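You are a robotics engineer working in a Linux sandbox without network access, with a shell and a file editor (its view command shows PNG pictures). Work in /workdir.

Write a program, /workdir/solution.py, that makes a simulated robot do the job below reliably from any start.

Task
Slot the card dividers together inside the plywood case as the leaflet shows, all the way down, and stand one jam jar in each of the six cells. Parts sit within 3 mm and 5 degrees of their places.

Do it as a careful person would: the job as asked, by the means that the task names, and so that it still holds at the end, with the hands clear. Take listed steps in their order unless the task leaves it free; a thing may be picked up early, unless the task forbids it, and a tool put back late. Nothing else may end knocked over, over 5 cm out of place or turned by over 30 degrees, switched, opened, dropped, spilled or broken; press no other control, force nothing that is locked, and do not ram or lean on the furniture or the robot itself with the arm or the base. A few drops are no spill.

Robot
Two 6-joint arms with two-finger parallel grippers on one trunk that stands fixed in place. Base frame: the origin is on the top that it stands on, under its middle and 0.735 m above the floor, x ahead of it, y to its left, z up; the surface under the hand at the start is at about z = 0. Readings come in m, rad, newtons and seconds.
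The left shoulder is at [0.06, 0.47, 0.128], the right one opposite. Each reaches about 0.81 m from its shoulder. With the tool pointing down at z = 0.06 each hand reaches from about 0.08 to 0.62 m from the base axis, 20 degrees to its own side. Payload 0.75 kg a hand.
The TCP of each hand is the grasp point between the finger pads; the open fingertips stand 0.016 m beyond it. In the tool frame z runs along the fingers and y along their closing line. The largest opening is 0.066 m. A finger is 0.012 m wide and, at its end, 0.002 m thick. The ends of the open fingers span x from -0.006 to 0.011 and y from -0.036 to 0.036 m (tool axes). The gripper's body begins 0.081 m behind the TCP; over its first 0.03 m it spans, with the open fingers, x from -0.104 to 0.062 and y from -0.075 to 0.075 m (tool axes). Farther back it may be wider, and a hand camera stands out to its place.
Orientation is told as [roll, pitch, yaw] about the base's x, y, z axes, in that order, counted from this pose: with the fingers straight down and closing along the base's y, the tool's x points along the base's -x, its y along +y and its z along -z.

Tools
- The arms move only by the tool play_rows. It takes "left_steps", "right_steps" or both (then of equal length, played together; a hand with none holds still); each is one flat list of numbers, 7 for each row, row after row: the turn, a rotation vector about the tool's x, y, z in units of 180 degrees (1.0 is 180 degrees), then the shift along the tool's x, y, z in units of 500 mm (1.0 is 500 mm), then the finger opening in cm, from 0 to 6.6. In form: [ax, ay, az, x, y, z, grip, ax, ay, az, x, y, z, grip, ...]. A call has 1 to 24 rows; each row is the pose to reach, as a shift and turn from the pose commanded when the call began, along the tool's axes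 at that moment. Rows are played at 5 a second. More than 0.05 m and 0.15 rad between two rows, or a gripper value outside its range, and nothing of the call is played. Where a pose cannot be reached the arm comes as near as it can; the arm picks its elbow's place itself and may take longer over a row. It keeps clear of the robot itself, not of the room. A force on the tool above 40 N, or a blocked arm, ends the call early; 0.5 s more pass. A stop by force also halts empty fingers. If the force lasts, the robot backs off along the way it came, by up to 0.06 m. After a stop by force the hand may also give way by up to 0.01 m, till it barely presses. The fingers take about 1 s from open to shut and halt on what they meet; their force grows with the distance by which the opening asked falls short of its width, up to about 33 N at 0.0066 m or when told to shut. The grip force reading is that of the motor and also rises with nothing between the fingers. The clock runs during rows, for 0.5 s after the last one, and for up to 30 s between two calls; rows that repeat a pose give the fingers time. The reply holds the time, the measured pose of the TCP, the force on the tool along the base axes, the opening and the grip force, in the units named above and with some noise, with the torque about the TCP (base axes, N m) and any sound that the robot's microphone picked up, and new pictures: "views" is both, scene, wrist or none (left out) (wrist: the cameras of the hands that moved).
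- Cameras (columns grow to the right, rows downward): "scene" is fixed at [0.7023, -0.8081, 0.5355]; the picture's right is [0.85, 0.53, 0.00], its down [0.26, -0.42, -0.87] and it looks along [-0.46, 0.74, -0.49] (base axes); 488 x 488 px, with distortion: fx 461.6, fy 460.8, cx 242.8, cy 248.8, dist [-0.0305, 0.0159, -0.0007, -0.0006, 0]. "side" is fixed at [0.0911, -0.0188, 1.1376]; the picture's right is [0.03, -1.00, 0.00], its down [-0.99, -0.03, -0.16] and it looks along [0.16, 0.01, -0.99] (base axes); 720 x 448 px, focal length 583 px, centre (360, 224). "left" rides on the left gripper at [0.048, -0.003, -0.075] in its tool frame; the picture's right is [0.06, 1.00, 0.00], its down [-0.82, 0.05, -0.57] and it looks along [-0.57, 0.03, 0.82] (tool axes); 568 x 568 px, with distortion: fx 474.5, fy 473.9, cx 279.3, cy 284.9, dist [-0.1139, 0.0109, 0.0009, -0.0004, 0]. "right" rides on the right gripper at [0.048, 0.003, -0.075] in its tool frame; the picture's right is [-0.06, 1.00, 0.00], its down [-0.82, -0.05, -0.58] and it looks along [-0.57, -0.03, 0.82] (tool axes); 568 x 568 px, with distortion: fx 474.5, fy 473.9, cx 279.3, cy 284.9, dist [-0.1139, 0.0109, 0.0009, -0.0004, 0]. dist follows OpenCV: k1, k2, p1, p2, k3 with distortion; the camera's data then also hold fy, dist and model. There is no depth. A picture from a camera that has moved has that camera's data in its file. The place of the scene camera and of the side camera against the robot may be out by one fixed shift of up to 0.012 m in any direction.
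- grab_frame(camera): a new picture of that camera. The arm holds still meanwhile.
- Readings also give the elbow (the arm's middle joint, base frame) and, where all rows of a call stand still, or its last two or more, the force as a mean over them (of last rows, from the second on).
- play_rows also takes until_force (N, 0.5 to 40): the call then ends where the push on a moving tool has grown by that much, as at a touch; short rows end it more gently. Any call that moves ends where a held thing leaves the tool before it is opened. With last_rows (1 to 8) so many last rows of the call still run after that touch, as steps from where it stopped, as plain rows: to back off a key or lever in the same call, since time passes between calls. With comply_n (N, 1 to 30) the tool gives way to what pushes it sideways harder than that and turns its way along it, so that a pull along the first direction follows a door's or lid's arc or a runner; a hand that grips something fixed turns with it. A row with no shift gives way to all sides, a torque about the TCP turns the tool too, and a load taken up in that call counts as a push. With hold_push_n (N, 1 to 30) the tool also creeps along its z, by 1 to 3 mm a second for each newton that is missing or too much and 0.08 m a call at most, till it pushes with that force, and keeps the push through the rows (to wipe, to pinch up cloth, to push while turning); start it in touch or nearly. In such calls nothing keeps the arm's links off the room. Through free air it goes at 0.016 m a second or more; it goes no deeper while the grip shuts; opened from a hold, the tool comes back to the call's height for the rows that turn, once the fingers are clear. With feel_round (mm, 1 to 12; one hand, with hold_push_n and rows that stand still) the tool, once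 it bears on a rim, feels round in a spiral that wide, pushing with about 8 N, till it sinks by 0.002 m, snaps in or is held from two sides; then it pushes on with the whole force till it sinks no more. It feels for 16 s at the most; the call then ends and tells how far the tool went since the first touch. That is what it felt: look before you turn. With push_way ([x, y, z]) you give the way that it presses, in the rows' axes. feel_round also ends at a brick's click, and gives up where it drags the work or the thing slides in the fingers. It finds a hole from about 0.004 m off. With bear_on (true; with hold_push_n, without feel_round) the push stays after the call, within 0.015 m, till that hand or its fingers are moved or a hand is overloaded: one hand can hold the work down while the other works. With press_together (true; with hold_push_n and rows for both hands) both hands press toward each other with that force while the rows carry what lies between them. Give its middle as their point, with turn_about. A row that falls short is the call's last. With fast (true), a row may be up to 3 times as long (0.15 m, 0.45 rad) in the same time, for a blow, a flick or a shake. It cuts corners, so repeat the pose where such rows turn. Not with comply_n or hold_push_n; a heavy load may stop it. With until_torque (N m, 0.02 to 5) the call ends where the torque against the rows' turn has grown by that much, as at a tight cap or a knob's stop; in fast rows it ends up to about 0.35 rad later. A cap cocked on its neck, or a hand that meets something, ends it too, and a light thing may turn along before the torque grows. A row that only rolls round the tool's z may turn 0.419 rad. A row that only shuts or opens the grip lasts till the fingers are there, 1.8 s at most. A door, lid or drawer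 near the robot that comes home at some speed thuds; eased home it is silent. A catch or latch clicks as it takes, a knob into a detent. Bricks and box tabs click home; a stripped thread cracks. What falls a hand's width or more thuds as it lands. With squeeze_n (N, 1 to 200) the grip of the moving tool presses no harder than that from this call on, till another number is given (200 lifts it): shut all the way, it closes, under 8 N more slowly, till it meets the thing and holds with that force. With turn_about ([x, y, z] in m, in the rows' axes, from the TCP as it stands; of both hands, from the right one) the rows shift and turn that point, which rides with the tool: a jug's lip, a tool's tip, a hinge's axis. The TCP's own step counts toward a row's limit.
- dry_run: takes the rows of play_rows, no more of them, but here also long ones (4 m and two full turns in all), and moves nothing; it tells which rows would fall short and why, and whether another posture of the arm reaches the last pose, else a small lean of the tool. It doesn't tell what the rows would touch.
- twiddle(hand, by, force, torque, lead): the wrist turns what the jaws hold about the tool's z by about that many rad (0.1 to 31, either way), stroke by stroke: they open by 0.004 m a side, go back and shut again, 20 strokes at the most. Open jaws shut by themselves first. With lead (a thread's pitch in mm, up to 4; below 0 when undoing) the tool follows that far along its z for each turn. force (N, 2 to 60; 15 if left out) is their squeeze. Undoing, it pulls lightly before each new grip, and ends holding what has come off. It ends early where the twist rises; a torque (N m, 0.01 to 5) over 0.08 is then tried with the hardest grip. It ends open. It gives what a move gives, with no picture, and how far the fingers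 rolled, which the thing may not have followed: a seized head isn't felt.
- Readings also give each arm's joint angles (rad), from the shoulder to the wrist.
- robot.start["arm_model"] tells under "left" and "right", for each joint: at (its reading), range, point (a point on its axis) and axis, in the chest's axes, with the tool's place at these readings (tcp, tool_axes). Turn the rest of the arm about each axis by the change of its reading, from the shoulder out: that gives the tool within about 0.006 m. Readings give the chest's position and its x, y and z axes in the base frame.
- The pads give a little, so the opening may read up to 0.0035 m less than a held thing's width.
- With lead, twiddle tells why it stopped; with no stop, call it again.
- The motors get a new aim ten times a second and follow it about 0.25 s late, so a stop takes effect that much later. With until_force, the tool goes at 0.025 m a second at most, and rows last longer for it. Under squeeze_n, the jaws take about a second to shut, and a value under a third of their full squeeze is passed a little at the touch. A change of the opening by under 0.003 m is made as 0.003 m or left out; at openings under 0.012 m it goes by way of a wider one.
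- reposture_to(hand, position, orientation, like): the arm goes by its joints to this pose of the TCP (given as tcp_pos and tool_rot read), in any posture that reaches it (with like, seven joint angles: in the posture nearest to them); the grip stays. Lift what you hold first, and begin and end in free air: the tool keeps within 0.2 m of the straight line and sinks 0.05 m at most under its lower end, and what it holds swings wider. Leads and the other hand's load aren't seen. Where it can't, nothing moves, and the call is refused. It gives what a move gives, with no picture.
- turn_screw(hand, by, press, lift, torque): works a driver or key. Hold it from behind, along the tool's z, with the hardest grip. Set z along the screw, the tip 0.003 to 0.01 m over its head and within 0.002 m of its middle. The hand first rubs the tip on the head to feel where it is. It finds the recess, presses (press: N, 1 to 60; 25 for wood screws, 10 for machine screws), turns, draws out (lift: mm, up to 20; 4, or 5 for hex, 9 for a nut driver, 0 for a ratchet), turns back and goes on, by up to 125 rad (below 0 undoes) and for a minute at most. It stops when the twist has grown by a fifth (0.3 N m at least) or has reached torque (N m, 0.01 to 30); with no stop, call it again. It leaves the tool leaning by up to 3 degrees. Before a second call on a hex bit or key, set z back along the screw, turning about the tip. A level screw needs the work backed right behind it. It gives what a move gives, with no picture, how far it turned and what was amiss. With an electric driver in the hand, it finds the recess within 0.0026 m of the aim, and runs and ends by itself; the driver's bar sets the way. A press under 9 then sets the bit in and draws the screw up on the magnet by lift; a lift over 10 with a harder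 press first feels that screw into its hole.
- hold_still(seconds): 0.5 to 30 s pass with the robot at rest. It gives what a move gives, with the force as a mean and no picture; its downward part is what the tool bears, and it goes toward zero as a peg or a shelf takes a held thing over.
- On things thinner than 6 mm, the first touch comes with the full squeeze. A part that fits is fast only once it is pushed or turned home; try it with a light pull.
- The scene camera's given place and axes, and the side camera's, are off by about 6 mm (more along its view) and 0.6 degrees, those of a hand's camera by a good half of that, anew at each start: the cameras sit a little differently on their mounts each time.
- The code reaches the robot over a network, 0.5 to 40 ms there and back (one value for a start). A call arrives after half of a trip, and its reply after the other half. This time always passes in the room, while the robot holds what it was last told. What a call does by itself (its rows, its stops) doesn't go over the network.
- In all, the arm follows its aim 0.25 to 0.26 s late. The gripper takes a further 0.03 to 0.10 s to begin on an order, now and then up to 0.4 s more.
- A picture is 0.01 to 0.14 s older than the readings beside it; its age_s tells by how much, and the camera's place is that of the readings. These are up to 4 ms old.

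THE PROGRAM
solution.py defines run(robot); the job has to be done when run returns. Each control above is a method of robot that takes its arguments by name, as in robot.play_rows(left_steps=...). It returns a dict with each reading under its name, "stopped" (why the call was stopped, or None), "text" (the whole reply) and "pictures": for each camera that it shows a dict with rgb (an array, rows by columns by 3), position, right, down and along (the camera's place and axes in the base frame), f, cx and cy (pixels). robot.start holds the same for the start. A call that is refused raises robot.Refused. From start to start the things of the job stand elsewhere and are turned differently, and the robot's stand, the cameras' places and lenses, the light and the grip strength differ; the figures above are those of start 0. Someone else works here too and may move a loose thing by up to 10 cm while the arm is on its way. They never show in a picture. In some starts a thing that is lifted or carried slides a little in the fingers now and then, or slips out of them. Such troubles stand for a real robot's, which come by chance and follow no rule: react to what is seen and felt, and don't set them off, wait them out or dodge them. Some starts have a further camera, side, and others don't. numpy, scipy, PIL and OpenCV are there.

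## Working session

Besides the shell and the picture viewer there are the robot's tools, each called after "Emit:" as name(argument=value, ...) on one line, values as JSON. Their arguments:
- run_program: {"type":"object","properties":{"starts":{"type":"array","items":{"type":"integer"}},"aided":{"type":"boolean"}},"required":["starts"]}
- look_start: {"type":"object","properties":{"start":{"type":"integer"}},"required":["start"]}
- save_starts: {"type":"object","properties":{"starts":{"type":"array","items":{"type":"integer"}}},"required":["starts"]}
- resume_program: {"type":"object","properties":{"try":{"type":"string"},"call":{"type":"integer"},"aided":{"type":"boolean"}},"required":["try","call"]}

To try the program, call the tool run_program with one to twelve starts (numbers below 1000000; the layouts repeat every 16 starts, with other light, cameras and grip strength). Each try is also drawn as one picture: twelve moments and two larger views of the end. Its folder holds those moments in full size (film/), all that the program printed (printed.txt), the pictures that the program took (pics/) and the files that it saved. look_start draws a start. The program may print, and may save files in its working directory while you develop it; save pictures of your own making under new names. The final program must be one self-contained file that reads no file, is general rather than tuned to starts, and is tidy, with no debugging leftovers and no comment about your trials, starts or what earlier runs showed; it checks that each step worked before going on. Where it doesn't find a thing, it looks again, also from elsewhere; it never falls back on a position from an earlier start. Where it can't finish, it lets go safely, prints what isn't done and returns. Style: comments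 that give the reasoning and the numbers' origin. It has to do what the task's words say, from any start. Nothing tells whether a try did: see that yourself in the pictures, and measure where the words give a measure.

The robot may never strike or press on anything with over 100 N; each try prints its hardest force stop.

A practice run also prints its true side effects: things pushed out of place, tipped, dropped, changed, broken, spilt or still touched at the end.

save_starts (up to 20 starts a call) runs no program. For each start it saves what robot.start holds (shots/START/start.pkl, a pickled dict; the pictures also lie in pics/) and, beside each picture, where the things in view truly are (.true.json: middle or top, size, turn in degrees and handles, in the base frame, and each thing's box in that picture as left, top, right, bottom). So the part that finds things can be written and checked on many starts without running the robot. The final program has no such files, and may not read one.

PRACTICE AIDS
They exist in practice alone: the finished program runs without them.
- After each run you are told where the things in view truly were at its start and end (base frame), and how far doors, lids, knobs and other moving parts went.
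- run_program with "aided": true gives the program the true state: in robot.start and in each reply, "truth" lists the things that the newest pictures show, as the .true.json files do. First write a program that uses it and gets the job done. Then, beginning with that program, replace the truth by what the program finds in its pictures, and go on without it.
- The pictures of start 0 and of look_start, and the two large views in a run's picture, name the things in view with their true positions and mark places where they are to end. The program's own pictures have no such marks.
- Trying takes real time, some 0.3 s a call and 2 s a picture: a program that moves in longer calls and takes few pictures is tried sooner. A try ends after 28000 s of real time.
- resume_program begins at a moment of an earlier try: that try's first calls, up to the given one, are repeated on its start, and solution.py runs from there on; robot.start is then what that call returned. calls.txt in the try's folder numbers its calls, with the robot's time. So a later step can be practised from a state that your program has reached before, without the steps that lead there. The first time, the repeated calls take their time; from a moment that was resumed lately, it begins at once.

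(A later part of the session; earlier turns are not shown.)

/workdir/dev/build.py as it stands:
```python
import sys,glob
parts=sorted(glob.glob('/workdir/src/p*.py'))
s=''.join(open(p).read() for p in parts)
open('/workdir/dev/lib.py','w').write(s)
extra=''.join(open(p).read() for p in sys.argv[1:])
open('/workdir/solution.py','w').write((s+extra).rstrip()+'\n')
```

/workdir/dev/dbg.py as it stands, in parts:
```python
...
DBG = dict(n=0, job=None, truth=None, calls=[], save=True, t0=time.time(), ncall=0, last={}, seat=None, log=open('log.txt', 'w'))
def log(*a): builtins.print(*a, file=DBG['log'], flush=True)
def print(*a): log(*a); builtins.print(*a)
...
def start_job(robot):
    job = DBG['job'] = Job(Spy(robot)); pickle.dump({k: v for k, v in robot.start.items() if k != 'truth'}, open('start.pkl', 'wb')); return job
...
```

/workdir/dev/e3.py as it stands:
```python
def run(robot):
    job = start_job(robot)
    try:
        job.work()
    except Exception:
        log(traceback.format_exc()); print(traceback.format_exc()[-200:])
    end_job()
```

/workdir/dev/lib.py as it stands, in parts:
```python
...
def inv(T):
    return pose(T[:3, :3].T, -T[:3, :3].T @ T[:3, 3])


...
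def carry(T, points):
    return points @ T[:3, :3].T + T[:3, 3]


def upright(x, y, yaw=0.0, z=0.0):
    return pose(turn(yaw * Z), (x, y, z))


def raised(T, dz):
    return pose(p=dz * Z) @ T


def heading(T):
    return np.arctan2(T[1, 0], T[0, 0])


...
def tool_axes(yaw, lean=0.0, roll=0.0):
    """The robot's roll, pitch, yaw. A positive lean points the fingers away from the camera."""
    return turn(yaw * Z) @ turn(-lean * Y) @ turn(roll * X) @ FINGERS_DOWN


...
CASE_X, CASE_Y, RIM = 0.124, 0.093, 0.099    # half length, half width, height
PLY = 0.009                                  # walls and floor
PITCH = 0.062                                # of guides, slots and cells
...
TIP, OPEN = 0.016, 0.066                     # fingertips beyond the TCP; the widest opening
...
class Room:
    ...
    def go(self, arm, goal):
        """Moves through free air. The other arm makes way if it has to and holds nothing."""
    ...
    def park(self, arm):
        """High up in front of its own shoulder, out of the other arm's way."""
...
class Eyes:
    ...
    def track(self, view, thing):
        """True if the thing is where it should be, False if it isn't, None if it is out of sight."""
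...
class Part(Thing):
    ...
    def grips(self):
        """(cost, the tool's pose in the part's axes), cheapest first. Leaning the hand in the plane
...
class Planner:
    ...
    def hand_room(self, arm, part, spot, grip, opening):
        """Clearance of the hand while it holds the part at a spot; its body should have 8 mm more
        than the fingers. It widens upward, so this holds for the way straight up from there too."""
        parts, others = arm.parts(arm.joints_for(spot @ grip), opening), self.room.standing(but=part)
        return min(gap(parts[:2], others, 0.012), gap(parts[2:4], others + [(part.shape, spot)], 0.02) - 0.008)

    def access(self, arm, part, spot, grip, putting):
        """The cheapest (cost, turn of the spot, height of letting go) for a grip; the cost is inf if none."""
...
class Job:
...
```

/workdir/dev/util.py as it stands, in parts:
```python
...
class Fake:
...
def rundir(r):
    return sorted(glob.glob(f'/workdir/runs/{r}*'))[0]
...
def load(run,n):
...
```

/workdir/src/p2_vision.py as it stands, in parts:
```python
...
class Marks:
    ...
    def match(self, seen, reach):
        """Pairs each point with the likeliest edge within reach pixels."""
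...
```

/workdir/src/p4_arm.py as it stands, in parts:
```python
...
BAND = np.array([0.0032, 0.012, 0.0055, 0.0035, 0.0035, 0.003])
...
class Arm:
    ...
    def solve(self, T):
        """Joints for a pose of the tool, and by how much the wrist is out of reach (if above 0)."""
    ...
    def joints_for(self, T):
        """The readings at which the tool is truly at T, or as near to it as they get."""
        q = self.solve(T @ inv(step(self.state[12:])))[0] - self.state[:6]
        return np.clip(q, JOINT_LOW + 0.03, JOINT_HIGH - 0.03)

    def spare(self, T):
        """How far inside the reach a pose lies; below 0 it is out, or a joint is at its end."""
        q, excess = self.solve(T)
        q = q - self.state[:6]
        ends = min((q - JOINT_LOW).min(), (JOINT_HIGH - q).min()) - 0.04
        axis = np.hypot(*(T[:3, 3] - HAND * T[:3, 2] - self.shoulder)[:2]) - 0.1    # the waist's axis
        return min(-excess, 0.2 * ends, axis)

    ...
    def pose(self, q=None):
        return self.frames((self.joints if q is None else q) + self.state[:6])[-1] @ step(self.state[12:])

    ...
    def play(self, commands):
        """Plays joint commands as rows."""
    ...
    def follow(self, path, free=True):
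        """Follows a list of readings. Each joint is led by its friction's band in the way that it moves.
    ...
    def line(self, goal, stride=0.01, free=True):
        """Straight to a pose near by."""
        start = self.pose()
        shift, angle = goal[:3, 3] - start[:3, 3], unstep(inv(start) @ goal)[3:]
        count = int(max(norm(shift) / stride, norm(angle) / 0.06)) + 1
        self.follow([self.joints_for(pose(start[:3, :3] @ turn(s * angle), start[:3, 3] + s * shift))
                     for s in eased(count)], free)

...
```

```bash
cd /workdir; cat > dev/t24.py <<'E'
# per jar: belief offset at release, inspect result
import sys,re,glob
for d in sorted(glob.glob('/workdir/runs/%s*'%sys.argv[1])):
    print(d[-7:]); L=open(d+'/log.txt').read().split('\n')
    for i,l in enumerate(L):
        if re.match(r'jar#\d+ \[',l):
            j=max(k for k in range(i) if L[k].startswith('INSERT')); c=[x for x in L[j:i] if x.startswith('    c')]
            g=[x for x in L[:j] if x.startswith('CLOSE')][-1].split()
            f=lambda x: ' '.join(re.findall(r'\[.*?\]',x)[:2])+' b'+x.split('behind')[1].split()[0]
            print('  ',g[1][0],g[3],'n%d'%len(c),f(c[-4]),'|',f(c[-3]),'->',' '.join(l.split()[4:6]), [x for x in L[j:i] if 'hunt' in x][-1].split('q ')[1][:4], l.split()[-3])
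E
python3 dev/t24.py 008 | cut -c1-170
```

```text
start32
   l +1/+0.42/73 n29 [1.5 -1.4 0.1] [1.4 -0.6 0.1] b1.1 | [-1.3 2.0 2.6] [-0.7 1.2 2.6] b-3.4 -> [1.1 -1.4 0.89 @566
   r +1/+0.42/73 n25 [2.0 0.9 0.3] [2.0 0.6 0.3] b1.3 | [-2.8 -2.2 2.4] [-2.8 -1.8 2.4] b-3.6 -> [-2.4 1.3 0.96 @627
   r +1/+0.14/72 n27 [-2.6 0.0 3.0] [-1.8 -0.1 3.0] b-3.0 | [0.1 0.4 -0.7] [0.2 0.3 -0.7] b-1.7 -> [-0.3 -0.2 0.89 @690
   r +1/+0.14/72 n30 [-0.6 -2.4 5.9] [-0.2 -1.7 5.9] b-0.1 | [1.7 1.4 5.0] [1.3 0.9 5.0] b2.6 -> [0.6 -0.2 0.91 @764
   r +0/-0.00/72 n21 [-0.7 -0.7 5.2] [-0.3 -0.4 5.2] b-1.8 | [-0.1 -0.1 2.5] [-0.1 -0.2 2.5] b0.4 -> [0.5 -0.5 0.87 @815
   r +0/-0.00/72 n22 [0.2 0.3 3.8] [0.3 0.5 3.8] b-0.8 | [-0.3 0.6 1.2] [-0.2 0.6 1.2] b-0.6 -> [0.3 -0.0 0.86 @869
start33
   l +1/+0.42/73 n23 [-0.2 -0.1 5.3] [-0.1 0.1 5.3] b-1.7 | [0.1 0.7 3.1] [0.2 0.6 3.1] b1.0 -> [1.2 0.1 0.91 @590
   l -3/+0.28/72 n23 [-0.4 -0.7 6.8] [-0.6 -0.6 6.8] b-0.2 | [-0.1 0.4 1.3] [-0.0 0.3 1.3] b-1.6 -> [-0.8 -1.3 0.94 @680
   r +1/+0.28/72 n21 [0.4 -2.1 3.8] [0.6 -1.3 3.8] b-3.2 | [0.4 1.1 3.1] [0.2 1.0 3.1] b1.7 -> [0.2 -0.3 0.93 @735
   r +2/+0.28/72 n22 [-1.1 -0.3 5.8] [-1.0 -0.1 5.8] b-1.2 | [1.3 -0.6 2.7] [1.2 -0.8 2.7] b0.3 -> [0.1 0.8 0.94 @790
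   r +1/+0.14/72 n22 [0.1 -0.2 6.1] [0.1 -0.2 6.1] b-0.9 | [0.3 -0.2 2.8] [0.2 -0.2 2.8] b0.2 -> [0.7 0.5 0.90 @851
   r +0/-0.00/72 n20 [0.1 0.2 6.8] [0.2 0.4 6.8] b-0.2 | [0.1 -0.1 3.7] [0.0 -0.1 3.7] b0.8 -> [0.9 0.8 0.92 @903
start34
   r +2/+0.28/72 n21 [-0.3 0.7 5.9] [-0.3 0.6 5.9] b-0.0 | [-0.4 0.6 4.3] [-0.3 0.5 4.3] b1.8 -> [0.3 -0.2 0.92 @564
   r +1/+0.14/72 n20 [-0.6 -0.2 5.7] [-0.3 0.0 5.7] b-1.3 | [0.3 0.2 2.9] [0.1 0.3 2.9] b0.6 -> [-0.3 -0.2 0.95 @631
   r +0/+0.14/72 n24 [0.1 -1.3 2.9] [0.1 -0.6 2.9] b-1.8 | [-0.5 -0.0 2.7] [-0.3 0.2 2.7] b0.9 -> [-0.8 -1.0 0.93 @687
   r +0/-0.00/72 n22 [-0.6 0.7 6.1] [-0.4 0.4 6.1] b-0.9 | [0.3 -0.3 5.8] [0.3 -0.2 5.8] b3.3 -> [0.2 -1.2 0.91 @741
   r +0/-0.00/72 n22 [1.3 0.5 6.9] [0.8 0.2 6.9] b-0.2 | [0.5 -0.4 3.4] [0.3 -0.2 3.4] b0.4 -> [0.2 -1.8 0.94 @794
start36
   r -0/+0.14/72 n30 [-0.7 1.0 1.3] [-0.6 0.7 1.3] b2.3 | [0.5 -2.6 1.4] [0.3 -1.7 1.4] b-4.6 -> [-0.9 2.7 0.92 @573
   r +0/-0.00/72 n23 [-0.3 -0.9 4.3] [-0.5 -0.8 4.3] b-2.5 | [-0.2 -0.8 2.1] [-0.1 -0.4 2.1] b-0.8 -> [0.6 -0.8 0.92 @628
   r +0/-0.00/72 n23 [0.4 0.9 6.6] [0.3 0.6 6.6] b-0.4 | [0.2 0.8 5.4] [0.1 0.6 5.4] b2.6 -> [-0.2 0.3 0.91 @688
   r +0/-0.00/72 n22 [-0.4 -0.2 6.6] [-0.1 0.0 6.6] b-0.4 | [-0.1 0.6 2.5] [-0.1 0.4 2.5] b-0.3 -> [0.4 0.1 0.91 @745
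   r +0/-0.00/72 n30 [0.1 -2.4 3.6] [0.2 -1.6 3.6] b-2.4 | [1.2 1.4 2.2] [0.8 0.9 2.2] b0.9 -> [0.5 -0.1 0.92 @806
   r +0/-0.00/72 n23 [0.5 -0.3 7.0] [0.5 -0.5 7.0] b-0.0 | [0.6 0.2 1.8] [0.5 0.2 1.8] b-1.2 -> [0.5 1.8 0.91 @859
start37
start38
   l +0/+0.28/72 n26 [1.6 1.2 -0.4] [1.7 1.2 -0.4] b0.6 | [1.1 3.1 2.4] [1.2 2.0 2.4] b-3.6 -> [-0.6 -0.6 0.92 @535
   r +4/+0.42/73 n30 [0.1 1.6 -0.1] [-0.3 1.0 -0.1] b0.8 | [-1.4 -1.0 2.0] [-1.2 -0.5 1.9] b-4.1 -> [-1.1 2.9 0.94 @600
   r +3/+0.28/72 n23 [-1.0 0.9 5.1] [-0.7 0.6 5.1] b0.6 | [-0.5 -0.7 1.9] [-0.1 -0.5 1.9] b0.1 -> [0.1 -0.6 0.86 @660
   r +1/+0.14/72 n32 [-1.3 -0.2 3.2] [-1.1 -0.2 3.2] b-2.9 | [-0.5 0.6 5.2] [-0.4 0.6 5.2] b4.1 -> [-2.8 -2.7 0.83 @724
   r +1/+0.14/72 n21 [-0.4 -0.9 6.2] [-0.2 -1.0 6.2] b-0.8 | [0.1 -0.1 3.0] [0.1 0.4 3.0] b0.4 -> [-0.0 -0.1 0.95 @787
   r +0/-0.00/72 n25 [-0.5 -2.2 4.5] [-0.5 -1.3 4.5] b-1.5 | [0.5 2.0 2.0] [0.2 1.4 2.0] b0.2 -> [1.7 0.6 0.84 @846
start39
   l +0/-0.00/72 n23 [-0.1 -1.4 6.2] [-0.0 -1.3 6.2] b-0.8 | [-0.2 -0.2 2.4] [-0.2 -0.2 2.4] b-0.2 -> [0.3 0.9 0.92 @517
   l +1/+0.28/72 n30 [-0.1 1.5 5.8] [0.4 1.4 5.8] b-0.2 | [-0.1 -0.7 2.5] [-0.2 -0.9 2.5] b0.1 -> [0.1 -1.3 0.78 @583
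   l +3/+0.56/74 n24 [-1.7 1.0 6.7] [-1.3 1.0 6.7] b1.7 | [0.5 0.5 1.0] [0.1 0.5 1.0] b-1.0 -> [0.3 0.8 0.88 @783
   r -5/-0.56/74 n21 [1.2 0.6 4.7] [1.1 0.9 4.7] b-2.3 | [0.8 -0.0 1.0] [0.5 -0.2 1.0] b-0.8 -> [0.9 0.1 0.96 @839
   r +3/+0.42/73 n23 [0.9 -0.9 5.5] [1.2 -0.3 5.5] b-0.5 | [0.2 0.8 0.9] [0.3 0.7 0.9] b-1.4 -> [-0.2 0.4 0.93 @898
   r +0/+0.28/72 n20 [0.3 -0.5 5.9] [0.5 -0.2 5.9] b-1.1 | [-2.4 0.9 5.7] [-2.2 0.6 5.7] b3.2 -> [1.4 -0.5 0.94 @949
start41
   r +1/+0.14/72 n28 [0.0 -0.1 4.8] [0.2 -0.0 4.8] b-1.2 | [-0.6 -0.9 0.6] [-0.6 -0.7 0.6] b-1.3 -> [-0.0 -0.3 0.91 @536
   r +0/-0.00/72 n25 [-0.3 0.5 3.8] [0.0 0.6 3.8] b-2.2 | [0.4 0.8 1.8] [0.5 0.6 1.8] b0.5 -> [-6.1 4.7 0.94 @592
   r +0/-0.00/72 n21 [0.5 -1.7 5.9] [0.9 -1.1 5.9] b-1.1 | [0.1 -0.8 1.2] [0.2 -0.5 1.2] b-1.2 -> [1.2 -1.3 0.91 @643
   r +0/-0.00/72 n21 [0.1 0.1 6.4] [0.0 0.0 6.4] b-0.6 | [-0.0 0.2 2.3] [-0.1 0.1 2.3] b-0.4 -> [-0.2 -0.3 0.91 @695
   r +0/-0.00/72 n22 [-0.4 0.2 6.9] [-0.2 0.3 6.9] b-0.1 | [0.1 0.7 5.5] [-0.1 0.6 5.5] b2.6 -> [0.5 0.2 0.96 @747
   r +2/+0.28/72 n27 [0.1 -1.6 4.8] [0.6 -1.3 4.8] b-1.2 | [0.8 0.1 2.1] [0.5 -0.5 2.1] b0.2 -> [-1.1 -0.9 0.93 @804
start42
start44
start45
   l -1/+0.14/72 n22 [-0.3 0.8 6.4] [-0.0 0.8 6.4] b-0.6 | [-0.8 0.4 2.8] [-0.7 0.2 2.8] b0.1 -> [0.3 0.5 0.90 @567
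   r +4/+0.42/73 n30 [-1.9 1.7 5.4] [-1.3 1.6 5.4] b-0.6 | [0.0 2.2 4.9] [-0.1 2.1 4.9] b2.6 -> [0.5 -2.0 0.90 @631
   r +2/+0.28/72 n23 [0.8 -0.6 6.7] [0.7 -0.5 6.7] b1.4 | [1.0 0.2 1.7] [0.8 0.0 1.7] b-0.5 -> [1.7 -0.2 0.94 @696
   r +1/+0.14/72 n23 [1.0 1.0 7.5] [0.7 0.7 7.5] b1.8 | [-0.1 -0.7 0.3] [-0.3 -0.7 0.3] b-2.1 -> [1.8 0.3 0.90 @751
   r +0/-0.00/72 n22 [-0.0 -0.3 7.0] [-0.0 -0.3 7.0] b1.8 | [-0.6 -0.5 0.2] [-0.0 -0.1 0.2] b-1.9 -> [1.1 0.6 0.88 @806
   r +2/+0.28/72 n24 [-0.3 -0.4 6.4] [-0.2 -0.1 6.4] b-0.6 | [0.3 0.1 3.6] [0.4 0.4 3.6] b0.9 -> [-0.0 0.1 0.92 @863
start47
   r +4/+0.42/73 n25 [1.9 0.3 0.1] [1.4 0.2 0.1] b1.1 | [-1.8 -0.5 1.7] [-0.9 -0.3 1.7] b-4.2 -> [-0.6 -0.3 0.86 @591
   r +3/+0.28/72 n26 [-1.3 -1.1 5.0] [-0.8 -0.7 5.0] b-1.0 | [0.8 0.5 1.9] [0.5 0.4 1.9] b-0.1 -> [0.6 0.3 0.94 @647
   r +1/+0.28/72 n23 [1.4 -0.4 5.5] [1.2 -0.4 5.5] b0.4 | [0.9 -0.6 2.2] [0.9 -0.3 2.2] b0.1 -> [-0.3 -0.6 0.90 @700
   r +0/+0.14/72 n23 [-0.3 -0.7 5.8] [-0.2 -0.6 5.8] b-1.2 | [0.2 0.2 3.4] [0.3 0.3 3.4] b1.0 -> [0.9 0.2 0.94 @754
   r +1/+0.14/72 n29 [-1.0 -1.2 4.5] [-0.5 -0.7 4.5] b-1.5 | [1.0 1.0 0.3] [0.7 0.7 0.2] b-1.5 -> [0.5 -0.8 0.91 @817
   r +0/-0.00/72 n32 [-0.9 1.3 8.2] [-1.0 0.6 8.2] b3.2 | [0.4 1.4 3.1] [0.2 0.9 3.1] b1.1 -> [0.3 0.9 0.92 @881
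```

```bash
cd /workdir; sed -i "s/f(c\[-4\]),'|',f(c\[-3\])/f(c[-2]),c[-2].split(',')[-1],'|',f(c[-1])/" dev/t24.py; python3 dev/t24.py 008 | cut -c1-170
```

```text
start32
   l +1/+0.42/73 n29 [1.1 -1.3 3.9] [0.7 -1.0 3.9] b4.9  -1.1] | [0.9 -1.4 4.0] [0.5 -1.0 4.0] b0.1 -> [1.1 -1.4 0.89 @566
   r +1/+0.42/73 n25 [-2.3 0.2 0.9] [-2.2 -0.3 0.9] b1.9  0.8] | [-2.2 0.7 0.5] [-1.9 0.0 0.5] b-0.4 -> [-2.4 1.3 0.96 @627
   r +1/+0.14/72 n27 [0.1 0.4 -0.7] [0.2 0.3 -0.7] b0.3  1.6] | [-0.3 0.4 -0.7] [-0.1 0.1 -0.7] b-0.0 -> [-0.3 -0.2 0.89 @690
   r +1/+0.14/72 n30 [1.8 -0.1 -0.1] [1.0 -0.1 -0.1] b0.9  5.6] | [1.8 -0.1 -0.1] [1.0 -0.1 -0.1] b0.0 -> [0.6 -0.2 0.91 @764
   r +0/-0.00/72 n21 [-0.4 -0.4 0.0] [-0.4 -0.5 0.0] b1.0  3.0] | [-0.4 -0.6 0.0] [-0.3 -0.7 0.0] b-0.0 -> [0.5 -0.5 0.87 @815
   r +0/-0.00/72 n22 [-0.3 0.2 0.1] [-0.3 0.2 0.1] b1.1  -0.7] | [-0.3 0.2 -0.0] [-0.3 0.2 -0.0] b-0.1 -> [0.3 -0.0 0.86 @869
start33
   l +1/+0.42/73 n23 [0.4 -0.1 0.1] [0.5 -0.1 0.1] b1.1  3.7] | [0.4 0.0 0.1] [0.5 -0.0 0.1] b-0.0 -> [1.2 0.1 0.91 @590
   l -3/+0.28/72 n23 [-0.2 -0.3 0.3] [-0.1 -0.4 0.3] b1.3  3.7] | [-0.1 -0.5 0.4] [0.0 -0.4 0.4] b0.1 -> [-0.8 -1.3 0.94 @680
   r +1/+0.28/72 n21 [0.6 0.7 -0.0] [0.3 0.3 -0.0] b1.0  3.7] | [0.1 0.0 0.7] [0.1 -0.2 0.7] b0.7 -> [0.2 -0.3 0.93 @735
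   r +2/+0.28/72 n22 [0.6 -0.0 -0.3] [0.7 -0.1 -0.3] b0.7  0.1] | [1.0 0.3 -0.3] [0.9 0.3 -0.3] b0.0 -> [0.1 0.8 0.94 @790
   r +1/+0.14/72 n22 [0.0 -0.4 -0.2] [0.1 -0.3 -0.2] b0.8  4.4] | [-0.0 -0.3 -0.1] [0.0 -0.2 -0.1] b0.1 -> [0.7 0.5 0.90 @851
   r +0/-0.00/72 n20 [0.5 0.6 0.1] [0.3 0.4 0.1] b1.1  4.3] | [0.4 0.3 0.1] [0.2 0.2 0.1] b-0.0 -> [0.9 0.8 0.92 @903
start34
   r +2/+0.28/72 n21 [-0.9 0.3 -0.7] [-0.8 0.2 -0.7] b0.3  2.6] | [-1.2 -0.2 -0.7] [-1.0 -0.2 -0.7] b0.0 -> [0.3 -0.2 0.92 @564
   r +1/+0.14/72 n20 [0.6 0.5 0.5] [0.4 0.4 0.5] b1.5  0.6] | [-1.1 -0.0 0.1] [-0.7 0.1 0.1] b-0.3 -> [-0.3 -0.2 0.95 @631
   r +0/+0.14/72 n24 [-0.8 0.3 -0.3] [-0.5 0.1 -0.3] b0.7  6.5] | [-0.8 0.3 -0.2] [-0.5 0.1 -0.2] b0.1 -> [-0.8 -1.0 0.93 @687
   r +0/-0.00/72 n22 [0.1 -0.6 -0.3] [-0.3 -0.4 -0.3] b0.7  8.1] | [0.0 -0.7 -0.2] [-0.3 -0.5 -0.2] b0.1 -> [0.2 -1.2 0.91 @741
   r +0/-0.00/72 n22 [0.7 -0.6 -0.6] [0.5 -0.4 -0.6] b0.4  4.6] | [0.6 -0.6 -0.6] [0.7 -0.4 -0.6] b0.1 -> [0.2 -1.8 0.94 @794
start36
   r -0/+0.14/72 n30 [-0.3 1.5 0.7] [-0.2 1.0 0.7] b1.7  -1.4] | [-0.6 1.7 0.8] [-0.5 1.1 0.8] b0.1 -> [-0.9 2.7 0.92 @573
   r +0/-0.00/72 n23 [-0.3 -0.8 2.0] [-0.0 -0.3 2.0] b3.0  -0.8] | [-0.8 -1.0 1.9] [-0.2 -0.5 1.9] b-0.1 -> [0.6 -0.8 0.92 @628
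   r +0/-0.00/72 n23 [-0.5 0.5 -0.7] [-0.6 0.3 -0.7] b0.3  1.9] | [-0.5 0.5 -0.7] [-0.6 0.3 -0.7] b0.0 -> [-0.2 0.3 0.91 @688
   r +0/-0.00/72 n22 [-0.2 0.7 -0.1] [-0.2 0.5 -0.1] b0.9  1.0] | [-0.4 0.2 -0.1] [-0.5 0.2 -0.1] b0.0 -> [0.4 0.1 0.91 @745
   r +0/-0.00/72 n30 [0.5 -0.3 1.5] [0.3 -0.5 1.5] b2.5  -1.2] | [0.8 -0.5 1.5] [0.5 -0.6 1.5] b0.0 -> [0.5 -0.1 0.92 @806
   r +0/-0.00/72 n23 [-0.1 0.8 -0.1] [0.2 0.5 -0.1] b0.9  6.0] | [-0.1 0.8 -0.1] [0.2 0.5 -0.1] b0.0 -> [0.5 1.8 0.91 @859
start37
start38
   l +0/+0.28/72 n26 [-0.4 0.1 0.8] [-0.6 0.1 0.8] b1.8  -0.1] | [-0.4 -0.2 0.8] [-0.7 -0.1 0.8] b-0.0 -> [-0.6 -0.6 0.92 @535
   r +4/+0.42/73 n30 [-0.8 1.3 3.1] [-0.7 0.9 3.1] b4.1  -0.4] | [-0.6 3.1 3.5] [-0.5 2.2 3.5] b0.4 -> [-1.1 2.9 0.94 @600
   r +3/+0.28/72 n23 [-0.3 -0.2 -0.5] [-0.3 -0.3 -0.5] b0.5  5.6] | [-0.1 -0.1 -0.4] [-0.3 -0.3 -0.4] b0.1 -> [0.1 -0.6 0.86 @660
   r +1/+0.14/72 n32 [-0.8 0.2 1.8] [-0.7 0.2 1.8] b2.8  11.1] | [-1.2 -0.1 2.1] [-0.7 0.1 2.1] b0.3 -> [-2.8 -2.7 0.83 @724
   r +1/+0.14/72 n21 [-0.3 0.6 -0.4] [-0.2 0.5 -0.4] b0.6  -0.3] | [-0.3 0.5 -0.5] [-0.3 0.3 -0.5] b-0.1 -> [-0.0 -0.1 0.95 @787
   r +0/-0.00/72 n25 [0.2 0.9 1.6] [-0.0 0.5 1.6] b2.6  -1.0] | [0.4 -0.4 1.2] [0.3 -0.5 1.2] b-0.4 -> [1.7 0.6 0.84 @846
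start39
   l +0/-0.00/72 n23 [-0.0 0.3 -0.5] [-0.0 0.2 -0.5] b0.5  5.4] | [0.4 0.4 -0.5] [0.1 0.3 -0.5] b0.0 -> [0.3 0.9 0.92 @517
   l +1/+0.28/72 n30 [-0.1 -0.6 0.2] [-0.3 -0.5 0.2] b1.2  1.8] | [-0.2 -0.6 0.2] [-0.4 -0.5 0.2] b0.0 -> [0.1 -1.3 0.78 @583
   l +3/+0.56/74 n24 [0.8 0.4 -0.4] [0.4 0.4 -0.4] b0.6  3.2] | [0.8 0.3 -0.4] [0.3 0.3 -0.4] b0.0 -> [0.3 0.8 0.88 @783
   r -5/-0.56/74 n21 [0.1 -0.1 -0.4] [0.6 -0.5 -0.4] b0.6  1.1] | [0.5 0.7 -0.4] [0.7 -0.0 -0.4] b-0.0 -> [0.9 0.1 0.96 @839
   r +3/+0.42/73 n23 [0.4 0.8 -0.6] [0.3 0.2 -0.6] b0.4  -1.3] | [0.6 0.8 -0.6] [0.2 0.1 -0.6] b0.0 -> [-0.2 0.4 0.93 @898
   r +0/+0.28/72 n20 [0.7 0.1 -0.2] [0.8 0.0 -0.2] b0.8  2.5] | [1.0 -0.6 -0.1] [1.0 -0.5 -0.1] b0.1 -> [1.4 -0.5 0.94 @949
start41
   r +1/+0.14/72 n28 [0.3 -0.3 0.4] [-0.0 -0.2 0.4] b1.4  -1.9] | [0.3 -0.1 0.4] [0.0 -0.1 0.4] b-0.0 -> [-0.0 -0.3 0.91 @536
   r +0/-0.00/72 n25 [-0.2 0.6 -0.8] [-0.2 0.6 -0.8] b0.2  4.4] | [-0.2 0.6 -0.8] [-0.2 0.6 -0.8] b0.0 -> [-6.1 4.7 0.94 @592
   r +0/-0.00/72 n21 [0.9 -0.3 -0.8] [0.5 -0.3 -0.8] b0.2  0.5] | [1.2 -0.6 -0.7] [0.7 -0.5 -0.7] b0.0 -> [1.2 -1.3 0.91 @643
   r +0/-0.00/72 n21 [0.0 0.9 -0.6] [-0.0 0.8 -0.6] b0.4  4.3] | [-0.1 0.7 -0.5] [-0.1 0.6 -0.5] b0.1 -> [-0.2 -0.3 0.91 @695
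   r +0/-0.00/72 n22 [0.2 0.3 -0.5] [-0.1 0.1 -0.5] b0.5  3.2] | [0.2 0.2 -0.4] [-0.1 -0.0 -0.4] b0.1 -> [0.5 0.2 0.96 @747
   r +2/+0.28/72 n27 [0.3 -0.4 -0.2] [-0.0 -0.4 -0.2] b0.8  0.7] | [0.4 -0.5 -0.1] [0.1 -0.4 -0.1] b0.1 -> [-1.1 -0.9 0.93 @804
start42
start44
start45
   l -1/+0.14/72 n22 [-0.3 0.8 -0.0] [-0.2 0.5 -0.0] b1.0  -0.1] | [-0.3 0.8 -0.1] [-0.2 0.5 -0.1] b-0.1 -> [0.3 0.5 0.90 @567
   r +4/+0.42/73 n30 [1.6 -0.9 0.5] [0.8 -0.9 0.5] b1.5  -0.1] | [1.7 -1.0 0.4] [0.9 -1.1 0.4] b-0.1 -> [0.5 -2.0 0.90 @631
   r +2/+0.28/72 n23 [1.0 0.2 1.5] [0.8 0.0 1.5] b2.5  -0.7] | [1.0 0.2 1.4] [0.8 0.0 1.4] b-0.1 -> [1.7 -0.2 0.94 @696
   r +1/+0.14/72 n23 [0.1 -0.6 0.1] [0.1 -0.4 0.1] b1.1  -1.6] | [0.2 -0.5 0.1] [0.2 -0.3 0.1] b-0.0 -> [1.8 0.3 0.90 @751
   r +0/-0.00/72 n22 [0.1 0.0 -0.5] [0.2 -0.0 -0.5] b0.5  -2.1] | [0.8 0.6 -0.5] [0.7 0.4 -0.5] b0.0 -> [1.1 0.6 0.88 @806
   r +2/+0.28/72 n24 [-0.2 0.9 0.3] [-0.2 0.7 0.3] b1.3  4.0] | [0.0 0.9 0.3] [-0.2 0.6 0.3] b0.0 -> [-0.0 0.1 0.92 @863
start47
   r +4/+0.42/73 n25 [0.7 0.5 -0.2] [0.6 0.4 -0.2] b0.8  1.1] | [0.4 0.7 -0.2] [0.4 0.4 -0.2] b0.0 -> [-0.6 -0.3 0.86 @591
   r +3/+0.28/72 n26 [0.8 0.1 0.3] [0.4 -0.0 0.3] b1.3  -3.2] | [1.1 0.6 0.4] [0.6 0.2 0.4] b0.1 -> [0.6 0.3 0.94 @647
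   r +1/+0.28/72 n23 [0.3 0.2 -0.2] [0.3 0.1 -0.2] b0.8  1.8] | [0.3 0.2 -0.2] [0.3 0.1 -0.2] b0.0 -> [-0.3 -0.6 0.90 @700
   r +0/+0.14/72 n23 [0.5 -0.4 1.1] [0.4 -0.2 1.1] b2.1  -0.2] | [0.6 0.0 0.0] [0.4 -0.2 0.0] b-1.0 -> [0.9 0.2 0.94 @754
   r +1/+0.14/72 n29 [0.4 0.3 0.2] [0.2 0.2 0.2] b1.2  -3.9] | [-0.2 -0.2 0.2] [-0.3 -0.2 0.2] b0.0 -> [0.5 -0.8 0.91 @817
   r +0/-0.00/72 n32 [0.3 1.2 -0.3] [0.2 1.0 -0.3] b0.6  2.6] | [-0.3 0.9 -0.2] [-0.2 0.8 -0.2] b0.1 -> [0.3 0.9 0.92 @881
```

```bash
cd /workdir; L=runs/008_start44/log.txt; n=$(grep -n -m1 'CLOSE' $L | cut -d: -f1); sed -n "$n,+62p" $L | cut -c1-130 | grep -v truth-b | awk 'NR<10 || NR>24'; grep -n -E 'CLOSE.*jar|took|Trying|INSERT.*jar' $L | tail -18 | cut -c1-120
```

```text
CLOSE left long#5 +0/-0.00/44 @96 t168 r142
  took [0.7 0.0 0.8 0.0 -1.4 0.0] 0.0021
INSERT left long#5 [0.0 0.0] rise [0.0] @103 t182 r153
  v26 r track case#0: True n 241 q 0.83 s 1 [-0.6 0.5 -0.5 -0.0 3.3 -2.1]
  v26 r track long#5: True n 176 q 0.61 s 1 [0.3 -1.4 1.3 -10.1 -9.8 1.5]
  v27 l track long#5: False n 89 q 0.54 s 0 [-0.2 0.4 0.1 4.6 -0.2 -0.3]
  v27 l track case#0: True n 154 q 0.76 s 1 [0.2 0.6 -0.5 -0.0 -0.9 0.7]
  v28 r track case#0: True n 483 q 0.76 s 1 [-0.2 -0.7 0.3 0.3 0.2 0.8]
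  v28 r track long#5: True n 112 q 0.66 s 2 [-0.3 0.9 -0.6 5.9 3.8 5.3]
    c128 [-0.0 -0.4 40.3] [-0.0 -0.6 41.1] behind -1.4 F [1.9, -1.6, 2.5]
    c129 [-0.9 -0.6 33.6] [-0.9 -0.6 33.8] behind -1.4 F [-4.5, 5.6, 0.5]
    c130 [-0.7 -0.4 27.0] [-0.7 0.2 26.3] behind -1.4 F [1.0, -1.7, 2.9]
    c131 [0.3 -0.9 22.9] [0.3 0.2 23.1] behind 1.9 F [4.3, -5.7, 2.0]
    c132 [0.3 -0.2 14.3] [0.3 0.7 14.5] behind 0.4 F [1.3, -0.2, 2.6]
    c133 [-0.9 -0.0 6.1] [-0.9 -0.6 5.3] behind -1.3 F [-1.3, 2.2, 1.9]
    c134 [-0.8 0.6 6.0] [-0.8 0.1 5.3] behind 3.2 F [-2.4, 3.8, 8.3]
  WIGGLE [5.7] -> [5.8]
    c136 [1.7 0.8 4.8] [1.7 0.4 7.1] behind 3.4 F [-6.0, 7.8, 2.2]
    c137 [1.6 0.8 4.7] [1.6 0.4 7.0] behind 6.6 F [-1.3, 0.3, 11.9]
  WIGGLE [5.8] -> [5.6]
    c139 [1.1 1.2 5.0] [1.1 -0.2 6.4] behind 3.3 F [-3.5, 3.8, -0.2]
    c140 [-0.3 1.2 5.0] [-0.3 0.8 5.9] behind 6.3 F [-3.8, 2.0, 14.5]
  WIGGLE [5.5] -> [5.1]
    c142 [-0.0 1.3 4.8] [-0.0 0.6 5.5] behind 3.1 F [-0.3, 0.9, 5.3]
    c143 [0.1 1.2 4.7] [0.1 0.8 5.6] behind 6.2 F [-5.2, 5.0, 12.2]
  WIGGLE [5.2] -> [4.4]
Trying again: the long divider stuck 4 mm above its seat.
INSERT left long#5 [0.0 0.0] rise [0.0] @145 t259 r243
  v29 r track case#0: True n 306 q 0.80 s 1 [-1.0 -0.2 -0.3 -1.2 2.8 -0.2]
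  v29 r track long#5: True n 189 q 0.68 s 4 [0.2 -0.1 -3.9 2.0 -14.9 1.7]
  v30 l track long#5: False n 93 q 0.54 s 0 [-0.3 0.3 0.1 0.3 -0.2 -1.3]
  v30 l track case#0: True n 163 q 0.79 s 1 [0.2 0.0 -0.7 -0.1 -1.1 0.8]
  v31 r track case#0: True n 355 q 0.75 s 0 [-0.3 -0.7 0.1 0.1 0.4 0.8]
  v31 r track long#5: True n 89 q 0.76 s 0 [0.1 -0.1 -0.1 1.2 1.4 0.9]
  sigma [0.3 0.4 0.5 0.3 0.4 0.4]
    c157 [-1.1 1.5 107.5] [-1.1 1.5 107.3] behind 1.4 F [-7.6, 10.3, -4.3]
    c158 [0.1 0.0 101.5] [0.1 -0.9 101.7] behind -2.5 F [7.1, -9.8, 3.9]
    c159 [-1.7 0.6 97.9] [-1.7 1.3 96.5] behind -3.5 F [7.1, -10.2, 2.6]
    c160 [-0.8 0.0 97.7] [-0.8 -0.6 97.2] behind 0.1 F [0.4, -0.2, -2.9]
    c161 [0.7 0.8 94.4] [0.7 0.1 94.6] behind 0.5 F [6.9, -9.3, 2.8]
    c162 [1.4 1.5 90.9] [1.4 0.9 91.8] behind 2.3 F [5.1, -5.9, 0.0]
    c163 [1.7 1.5 88.7] [1.7 1.0 90.5] behind 1.8 F [9.1, -12.6, 2.2]
241:  took [0.3 0.0 -0.3 0.0 1.1 0.0] 0.0021
287:  took [1.1 0.0 -0.4 0.0 -1.2 0.0] 0.0021
327:  took [0.7 0.0 -0.5 0.0 3.3 0.0] 0.0021
360:  took [-0.3 0.0 -0.6 0.0 -3.7 0.0] 0.0021
390:CLOSE left jar#10 +0/-0.00/72 @538 t907 r930
391:  took [-1.1 0.0 -3.0 0.0 -8.7 0.0] 0.0495
392:Trying again: there is no spot to pass a jar on.
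393:Trying again: there is no spot to pass a jar on.
394:Trying again: there is no spot to pass a jar on.
395:Trying again: there is no spot to pass a jar on.
396:Trying again: there is no spot to pass a jar on.
397:Trying again: there is no spot to pass a jar on.
398:Trying again: there is no spot to pass a jar on.
399:Trying again: there is no spot to pass a jar on.
400:Trying again: there is no spot to pass a jar on.
401:Trying again: there is no spot to pass a jar on.
402:Trying again: there is no spot to pass a jar on.
403:Trying again: there is no spot to pass a jar on.
```

```bash
cd /workdir; L=runs/008_start39/log.txt; n=$(grep -n -m1 'CLOSE left jar#11' $L | cut -d: -f1); sed -n "$n,+40p" $L | cut -c1-130
```

```text
CLOSE left jar#11 +3/+0.56/74 @592 t961 r962
  took [-0.1 0.0 -0.4 -0.0 3.7 -0.0] 0.05
INSERT left jar#11 [0.0 -31.0] rise [0.0] @599 t974 r974
  v83 truth-belief in tool [1.7 2.1 -1.4] {'size': [0.054, 0.053, 0.088], 'yaw': 173.0, 'tilt': 0, 'foot_top_z': [0.121, 0.21]}
  v84 truth-belief in tool [1.7 2.1 -1.4] {'size': [0.054, 0.053, 0.088], 'yaw': 173.0, 'tilt': 0, 'foot_top_z': [0.121, 0.21]}
  v83 r track case#0: True n 242 q 0.85 s 0 [0.0 -0.5 0.2 -1.3 0.6 1.1]
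  v83 r track jar#11: None -
  v83 r hunt jar#11: False n 18 q 0.14 s 0 [-0.5 0.7 -12.1 -0.2 -0.1 -0.3] (18) 
  v84 l track jar#11: True n 70 q 0.96 s 0 [0.2 -0.3 0.3 -0.6 -2.2 0.4]
  v84 l track case#0: True n 117 q 0.65 s 0 [0.1 -0.3 -0.4 0.3 0.0 -2.6]
  v85 truth-belief in tool [2.3 2.6 -1.7] {'size': [0.054, 0.053, 0.088], 'yaw': 173.0, 'tilt': 0, 'foot_top_z': [0.122, 0.21]}
  v85 r track case#0: True n 267 q 0.71 s 1 [-0.0 -1.3 0.4 -0.6 0.5 -0.2]
  v85 r track jar#11: None -
  v85 r hunt jar#11: False - (18) 
  v86 truth-belief in tool [2.4 2.8 -0.7] {'size': [0.054, 0.053, 0.088], 'yaw': 173.0, 'tilt': 1, 'foot_top_z': [0.122, 0.211]}
  v86 r track case#0: True n 225 q 0.81 s 1 [-0.3 0.8 0.0 -0.1 0.6 -1.2]
  v86 r track jar#11: None -
  v86 r hunt jar#11: False n 15 q 0.61 s 1 [-4.8 8.4 -2.1 109.8 63.9 -0.2] (18) 
  v87 truth-belief in tool [1.9 2.7 -1.1] {'size': [0.054, 0.053, 0.088], 'yaw': 173.0, 'tilt': 1, 'foot_top_z': [0.123, 0.211]}
  v87 r track case#0: True n 276 q 0.74 s 0 [0.5 -0.3 0.2 -1.2 -0.8 -0.4]
  v87 r track jar#11: None -
  v87 r hunt jar#11: False - (18) 
  v88 truth-belief in tool [2.3 2.3 -1.0] {'size': [0.054, 0.053, 0.088], 'yaw': 173.0, 'tilt': 1, 'foot_top_z': [0.123, 0.212]}
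  v88 r track case#0: True n 225 q 0.75 s 1 [0.1 -0.6 0.7 0.9 0.3 0.1]
  v88 r track jar#11: None -
  v88 r hunt jar#11: False n 16 q 0.21 s 0 [-0.6 0.9 -12.1 -0.4 -0.2 -0.1] (18) 
  v89 truth-belief in tool [2.5 2.3 -0.7] {'size': [0.054, 0.053, 0.088], 'yaw': 173.0, 'tilt': 1, 'foot_top_z': [0.123, 0.212]}
  v89 r track case#0: True n 229 q 0.75 s 0 [0.3 0.1 0.2 -1.4 -1.0 -0.2]
  v89 r track jar#11: None -
  v89 r hunt jar#11: False n 15 q 0.28 s 1 [4.3 -7.2 -5.5 -97.6 -56.3 0.3] (18) 
Trying again: the held jar and the case weren't both made out.
INSERT left jar#11 [0.0 -31.0] rise [0.0] @621 t1011 r1020
  v90 truth-belief in tool [2.3 2.5 -0.7] {'size': [0.054, 0.053, 0.088], 'yaw': 173.0, 'tilt': 0, 'foot_top_z': [0.118, 0.206]}
  v91 truth-belief in tool [2.3 2.5 -0.7] {'size': [0.054, 0.053, 0.088], 'yaw': 173.0, 'tilt': 0, 'foot_top_z': [0.118, 0.206]}
  v90 r track case#0: True n 211 q 0.86 s 0 [-0.3 -0.0 -0.1 -0.6 0.6 -1.4]
  v90 r track jar#11: None -
  v90 r hunt jar#11: False n 16 q 0.58 s 1 [4.5 -7.8 1.3 -91.2 -52.7 0.2] (18) 
  v91 l track jar#11: True n 70 q 0.96 s 0 [0.1 -0.0 -0.0 0.2 -1.3 0.4]
  v91 l track case#0: True n 118 q 0.66 s 0 [0.4 -0.2 -0.0 -0.1 -0.0 0.6]
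  v92 truth-belief in tool [2.5 2.7 -0.8] {'size': [0.054, 0.053, 0.088], 'yaw': 173.0, 'tilt': 0, 'foot_top_z': [0.117, 0.206]}
  v92 r track case#0: True n 206 q 0.78 s 0 [0.2 -0.4 0.3 -0.1 -0.1 -0.3]
```

```bash
cd /workdir; cat >> dev/util.py <<'E'
def restore(run,s=None):
    d=rundir(run); job=Job(Fake(pickle.load(open(d+'/start.pkl','rb')))); r=job.room; s=s or pickle.load(open(d+'/end.pkl','rb'))
    who=lambda h: None if h is None else getattr(r,h) if isinstance(h,str) else r.things[h]
    r.belief.covariance=s['cov'].copy(); r.belief.blocks={who(o):slice(a,b) for o,a,b in s['blocks']}
    for a in r.arms:
        for k,x in s['arms'][a.side].items(): setattr(a,k,who(x) if k=='load' else x)
    for t,(h,l) in zip(r.things,s['things']): t.holder,t.local=who(h),l
    job.seats={who(k):v for k,v in s['seats'].items()}
    return job
E
cat > dev/t25.py <<'E'
from util import *
job=restore('008_start44'); r=job.room; a=r.left; j=a.load; pl=job.planner
for t in r.things: print(t.name, t.pose()[:3,3]*1000, np.degrees(heading(t.pose())))
for x in (-1,0,1):
  for y in (-.5,.5):
    s=job.case.pose()@upright(x*PITCH,y*PITCH,0,PLY)
    print(x,y,s[:2,3]*1000,[ '%.2f'%pl.access(b,j,s,g,True)[0] for b in r.arms for g in (inv(j.local),j.grips()[0][1])], ['%.1f'%(1000*max(pl.hand_room(a,j,s@upright(0,0,yaw),g,.063) for yaw in j.yaws)) for g in (inv(j.local),j.grips()[0][1])])
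E
python3 dev/t25.py; sed -n 384,392p runs/008_start44/log.txt
```

```text
case [366.19  69.92  -0.11] 94.52103689221607
narrow rack [311.63 313.98   0.72] -1.770453821749611
wide rack [320.67 490.99   1.35] 16.579953058743143
long divider [305.    65.04   9.31] -85.35058347480427
long divider [427.79  74.28   9.37] -85.42227037806144
long divider [366.14  69.8    9.72] -85.45353773162536
cross divider [358.74 163.06   9.13] 4.561065572698867
cross divider [373.43 -22.52   8.91] 4.572003143892435
cross divider [365.18 100.94  10.87] 4.476332907829236
cross divider [368.07  39.    10.53] 4.444265015532083
jar [195.05  41.69 122.97] -0.25784248433874785
jar [ 446.85 -113.39   -0.  ] -2.912008230032279e-07
jar [ 247.48 -142.08   -0.02] 1.2399334595943064e-06
jar [ 395.79 -310.15   -0.02] -6.537736610746772e-08
jar [ 285.4  -254.32   -0.02] 5.493440930186995e-07
jar [ 544.97 -248.74   -0.02] -4.017798954876094e-07
-1 -0.5 [401.95  10.55] ['inf', 'inf', 'inf', 'inf'] ['2.3', '5.3']
-1 0.5 [340.15   5.67] ['inf', 'inf', 'inf', 'inf'] ['2.1', '5.1']
0 -0.5 [397.06  72.36] ['0.90', '0.57', 'inf', 'inf'] ['2.1', '5.1']
0 0.5 [335.26  67.47] ['0.56', '0.13', 'inf', 'inf'] ['2.0', '5.1']
1 -0.5 [392.18 134.17] ['inf', '0.16', 'inf', 'inf'] ['1.9', '4.8']
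1 0.5 [330.37 129.28] ['inf', '0.16', 'inf', 'inf'] ['1.8', '4.8']
    c523 [0.9 0.9 22.8] [0.9 0.6 23.0] behind -0.0 F [0.5, 0.1, -1.4]
  v70 l track case#0: True n 290 q 0.80 s 0 [-0.0 -0.0 0.0 0.2 0.1 0.7]
  v70 l hunt cross#6: True n 147 q 0.79 s 0 [-0.1 0.5 0.3 -5.2 -0.3 0.8] (5) [358.8 163.0 9.0]
cross#6 [93.0 0.0] w0 [-0.1 0.4 0.2 -0.1 0.5 0.3] @529 t890 r916
  v71 l track jar#10: True n 74 q 0.87 s 0 [0.2 -0.2 -0.6 -0.0 -0.0 0.0]
  v72 l track jar#10: True n 85 q 0.89 s 1 [0.4 -0.0 -0.5 -0.0 0.2 -0.0]
CLOSE left jar#10 +0/-0.00/72 @538 t907 r930
  took [-1.1 0.0 -3.0 0.0 -8.7 0.0] 0.0495
Trying again: there is no spot to pass a jar on.
```

```bash
cd /workdir; cat > dev/t26.py <<'E'
# long insertions: relative truth error at the last picture, x offsets while entering
from util import *
import re
for d in sorted(glob.glob('/workdir/runs/%s*'%sys.argv[1])):
    L=open(d+'/log.txt').read().split('\n'); run=d.split('/')[-1]
    for i,l in enumerate(L):
        if l.startswith('INSERT') and sys.argv[2] in l:
            j=next(k for k in range(i+1,len(L)) if L[k].startswith(('    c','Trying')))
            if L[j].startswith('Try'): continue
            n=int(re.findall(r'v(\d+) ',' '.join(L[i:j]))[-1]); job,v=load(run,n); a=next(a for a in job.room.arms if a.load); p=a.load
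            for t in (job.case,p): job.eyes.track(v,t)
            c=carry(p.pose(),p.shape.high*(0,0,.5)); k=carry(job.case.pose(),np.array([0,0,RIM/2]))
            tc=min((t for t in v.truth if t['name']==p.name),key=lambda t:norm(t['centre']-c)); tk=[t for t in v.truth if 'case' in t['name']][0]
            e=((np.array(tc['centre'])-tk['centre'])-(c-k))@p.pose()[:3,:3]
            xs=[]
            for m in L[j:]:
                if not m.startswith('    c'): break
                o=[float(x) for x in re.findall(r'\[(.*?)\]',m)[0].split()]
                if 76<o[2]<92: xs.append('%.1f'%o[0])
            g=inv(p.local); print(run[-2:],'grip %4.0f'%((g[:3,3]+TIP*g[:3,2])[0]*1000),'err',np.round(e*1000,1),' '.join(xs))
E
python3 dev/t26.py 008 long
```

```text
32 grip   56 err [-0.1 -0.8 -1.6] 0.7 -1.0 0.3 -0.8 -0.4
32 grip   62 err [-0.1  0.4 -1. ] -0.8 -0.7 0.1
32 grip   11 err [ 1.  -0.2 -1. ] 0.9 0.5 -0.4
33 grip    9 err [-0.9 -0.2 -1.4] -0.4 0.3 0.1 0.2 -1.2
33 grip   -2 err [-0.3 -0.2 -0.7] 0.4 0.1 -0.4 0.4 -0.1
33 grip  -63 err [ 1.5 -0.1 -1.4] 1.2 -0.2 0.5 0.6
34 grip  -61 err [-0.4 -0.1 -0.9] -0.1 0.0 0.4 1.4
34 grip  -62 err [-0.6  0.3 -0.4] 0.4 -0.3 -0.4 -0.5
34 grip    1 err [-1.6 -0.1 -2.5] -0.1 -0.7 -0.2
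36 grip   60 err [ 0.3  1.  -0.2] 0.3 0.1
36 grip   74 err [0.1 0.3 0.2] 0.4 0.5 0.7 0.3 0.1 -0.4
36 grip   -4 err [-0.2  1.7 -0.3] -0.4 -0.8 0.5 0.6
38 grip   -1 err [-0.   0.1 -1. ] 0.4 0.7 -1.0 0.2
38 grip   -1 err [ 0.2  0.1 -1. ] 0.3 0.8 -0.0 0.2
38 grip    1 err [ 1.1  1.3 -1.4] 0.2 -0.1 0.7 -0.1 -0.0
39 grip    0 err [-0.4  0.2 -1. ] -0.1 0.1 -0.4 0.7
39 grip   -1 err [-0.8 -0.5 -1.2] -1.2 0.3 0.4
39 grip   -2 err [ 0.7 -0.3 -0.5] 0.6 0.5 -0.7
41 grip   -4 err [ 0.6  0.7 -0.8] -0.4 -0.5 -0.5
41 grip   78 err [-1.1 -0.1 -0.6] -0.4 0.4 0.9 0.2
41 grip    0 err [-0.5  0.3 -1.8] -0.0 -0.4 -0.3 -0.6
42 grip  -41 err [-0.9 -0.6 -1.2] 0.2 0.1 0.3 0.2 1.0
42 grip  -73 err [ 0.6  0.2 -0.2] -1.2 0.0 1.1 -0.5 -0.9
42 grip  -12 err [ 0.5 -0.1 -1. ] -0.1 0.2 -0.3 0.5
44 grip    1 err [-0.  -0.1 -0.8] -0.8 0.7 0.0 -0.1
44 grip    1 err [-0.6  0.3 -1.1] 1.4 1.7 0.0 -0.6 0.0
44 grip    2 err [ 0.8  0.3 -5.8] 0.0 -1.1 -0.2 0.0
44 grip    1 err [-0.   0.1 -0.9] -0.6 -0.2 0.6 0.8 0.9
44 grip    0 err [ 0.3  1.  -0.9] -0.2 0.7 0.7 -0.2
45 grip    5 err [ 0.1  0.2 -1.5] -0.0 -1.2 -0.2
45 grip  -42 err [ 1.1 -0.3 -0.9] -0.4 -0.4 -0.9 -0.2
45 grip    1 err [-1.  -0.  -0.3] -1.0 -0.5 0.6 -0.3
47 grip   54 err [0.3 0.6 0.1] 0.7 0.2 -1.1
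47 grip   75 err [-0.5  0.4 -1.1] 1.2 0.3 -0.1 -0.3
47 grip   73 err [-0.2  0.5 -1.3] 0.6 0.1 -0.1 -0.2
```

```bash
cd /workdir; cat > dev/e4.py <<'E'
def run(robot):
    job = start_job(robot); DBG['save'] = False; room = job.room; out = []
    rng = np.random.default_rng(int(abs(robot.start['left_tcp_pos'][0]) * 1e4))
    P = pose(p=0.06 * Z)
    for arm in room.arms:
        room.park(arm.other)
        for k in range(2):
            while True:
                x, y = rng.uniform((0.18, -0.06), (0.3, 0.12)); y *= 1 if arm.side == 'left' else -1
                yaw = np.arctan2(y - arm.shoulder[1], x - arm.shoulder[0]) + rng.uniform(-.6, .6)
                T = pose(tool_axes(yaw, rng.choice([0, .14, .28, .42])), (x, y, 0.135))
                if 0.004 < min(arm.spare(T), arm.spare(raised(T, .05))) < 0.08: break
            def err(goal):
                e = (arm.pose() @ inv(goal) @ pose(p=goal[:3, 3] - 0.05 * Z))[:3, 3] - (goal[:3, 3] - 0.05 * Z)
                r = goal[:3, 3] - arm.shoulder; r[2] = 0; r /= norm(r)
                return np.array([e @ r, e @ np.cross(Z, r), e[2]])
            def trim(goal, gain):
                q = arm.joints.copy(); tip = inv(goal) @ np.r_[goal[:3, 3] - 0.05 * Z, 1]
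                f = lambda q: (arm.pose(q) @ tip)[:2]
                J = np.array([(f(q + 1e-4 * np.eye(6)[i]) - f(q)) / 1e-4 for i in (3, 4)]).T
                d = np.zeros(6); d[3:5] = np.linalg.solve(J, (goal @ tip)[:2] - f(q))
                cmd = arm.command.copy()
                for i in (3, 4):
                    if abs(d[i]) > 0.0015: cmd[i] = q[i] + d[i] + arm.lag[i] + np.sign(d[i]) * BAND[i] * gain
                arm.play([(cmd + arm.command) / 2, cmd, cmd])
            for v in rng.permutation(5):
                room.go(arm, raised(T, 0.06)); arm.line(raised(T, 0.052)); arm.line(raised(T, 0.046))
                for h in np.arange(0.04, 0.011, -0.004):
                    goal = raised(T, h)
                    if v in (0, 4): arm.line(goal, 0.005)
                    elif v == 1: arm.line(goal, 0.005, False)
                    else:
                        q0, q1 = arm.joints.copy(), arm.joints_for(goal); old = arm.play; n = 4 if v == 2 else 8
                        arm.play = lambda c: old(list(np.linspace(arm.command, c[-1], n + 1)[1:]) + [c[-1]])
                        arm.follow([q1]); del arm.play
                    out.append((v, arm.side, k, h, err(goal), arm.command - arm.joints))
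                if v in (0, 2, 4):
                    for i in range(3):
                        trim(goal, 1.0 if v else 0.6); out.append((10 + i + 10 * (v > 0), arm.side, k, h, err(goal), arm.command - arm.joints))
    pickle.dump(out, open('out.pkl', 'wb')); pickle.dump(DBG['calls'], open('calls.pkl', 'wb'))
E
python3 dev/build.py dev/dbg.py dev/e4.py
```

```text
(no output)
```

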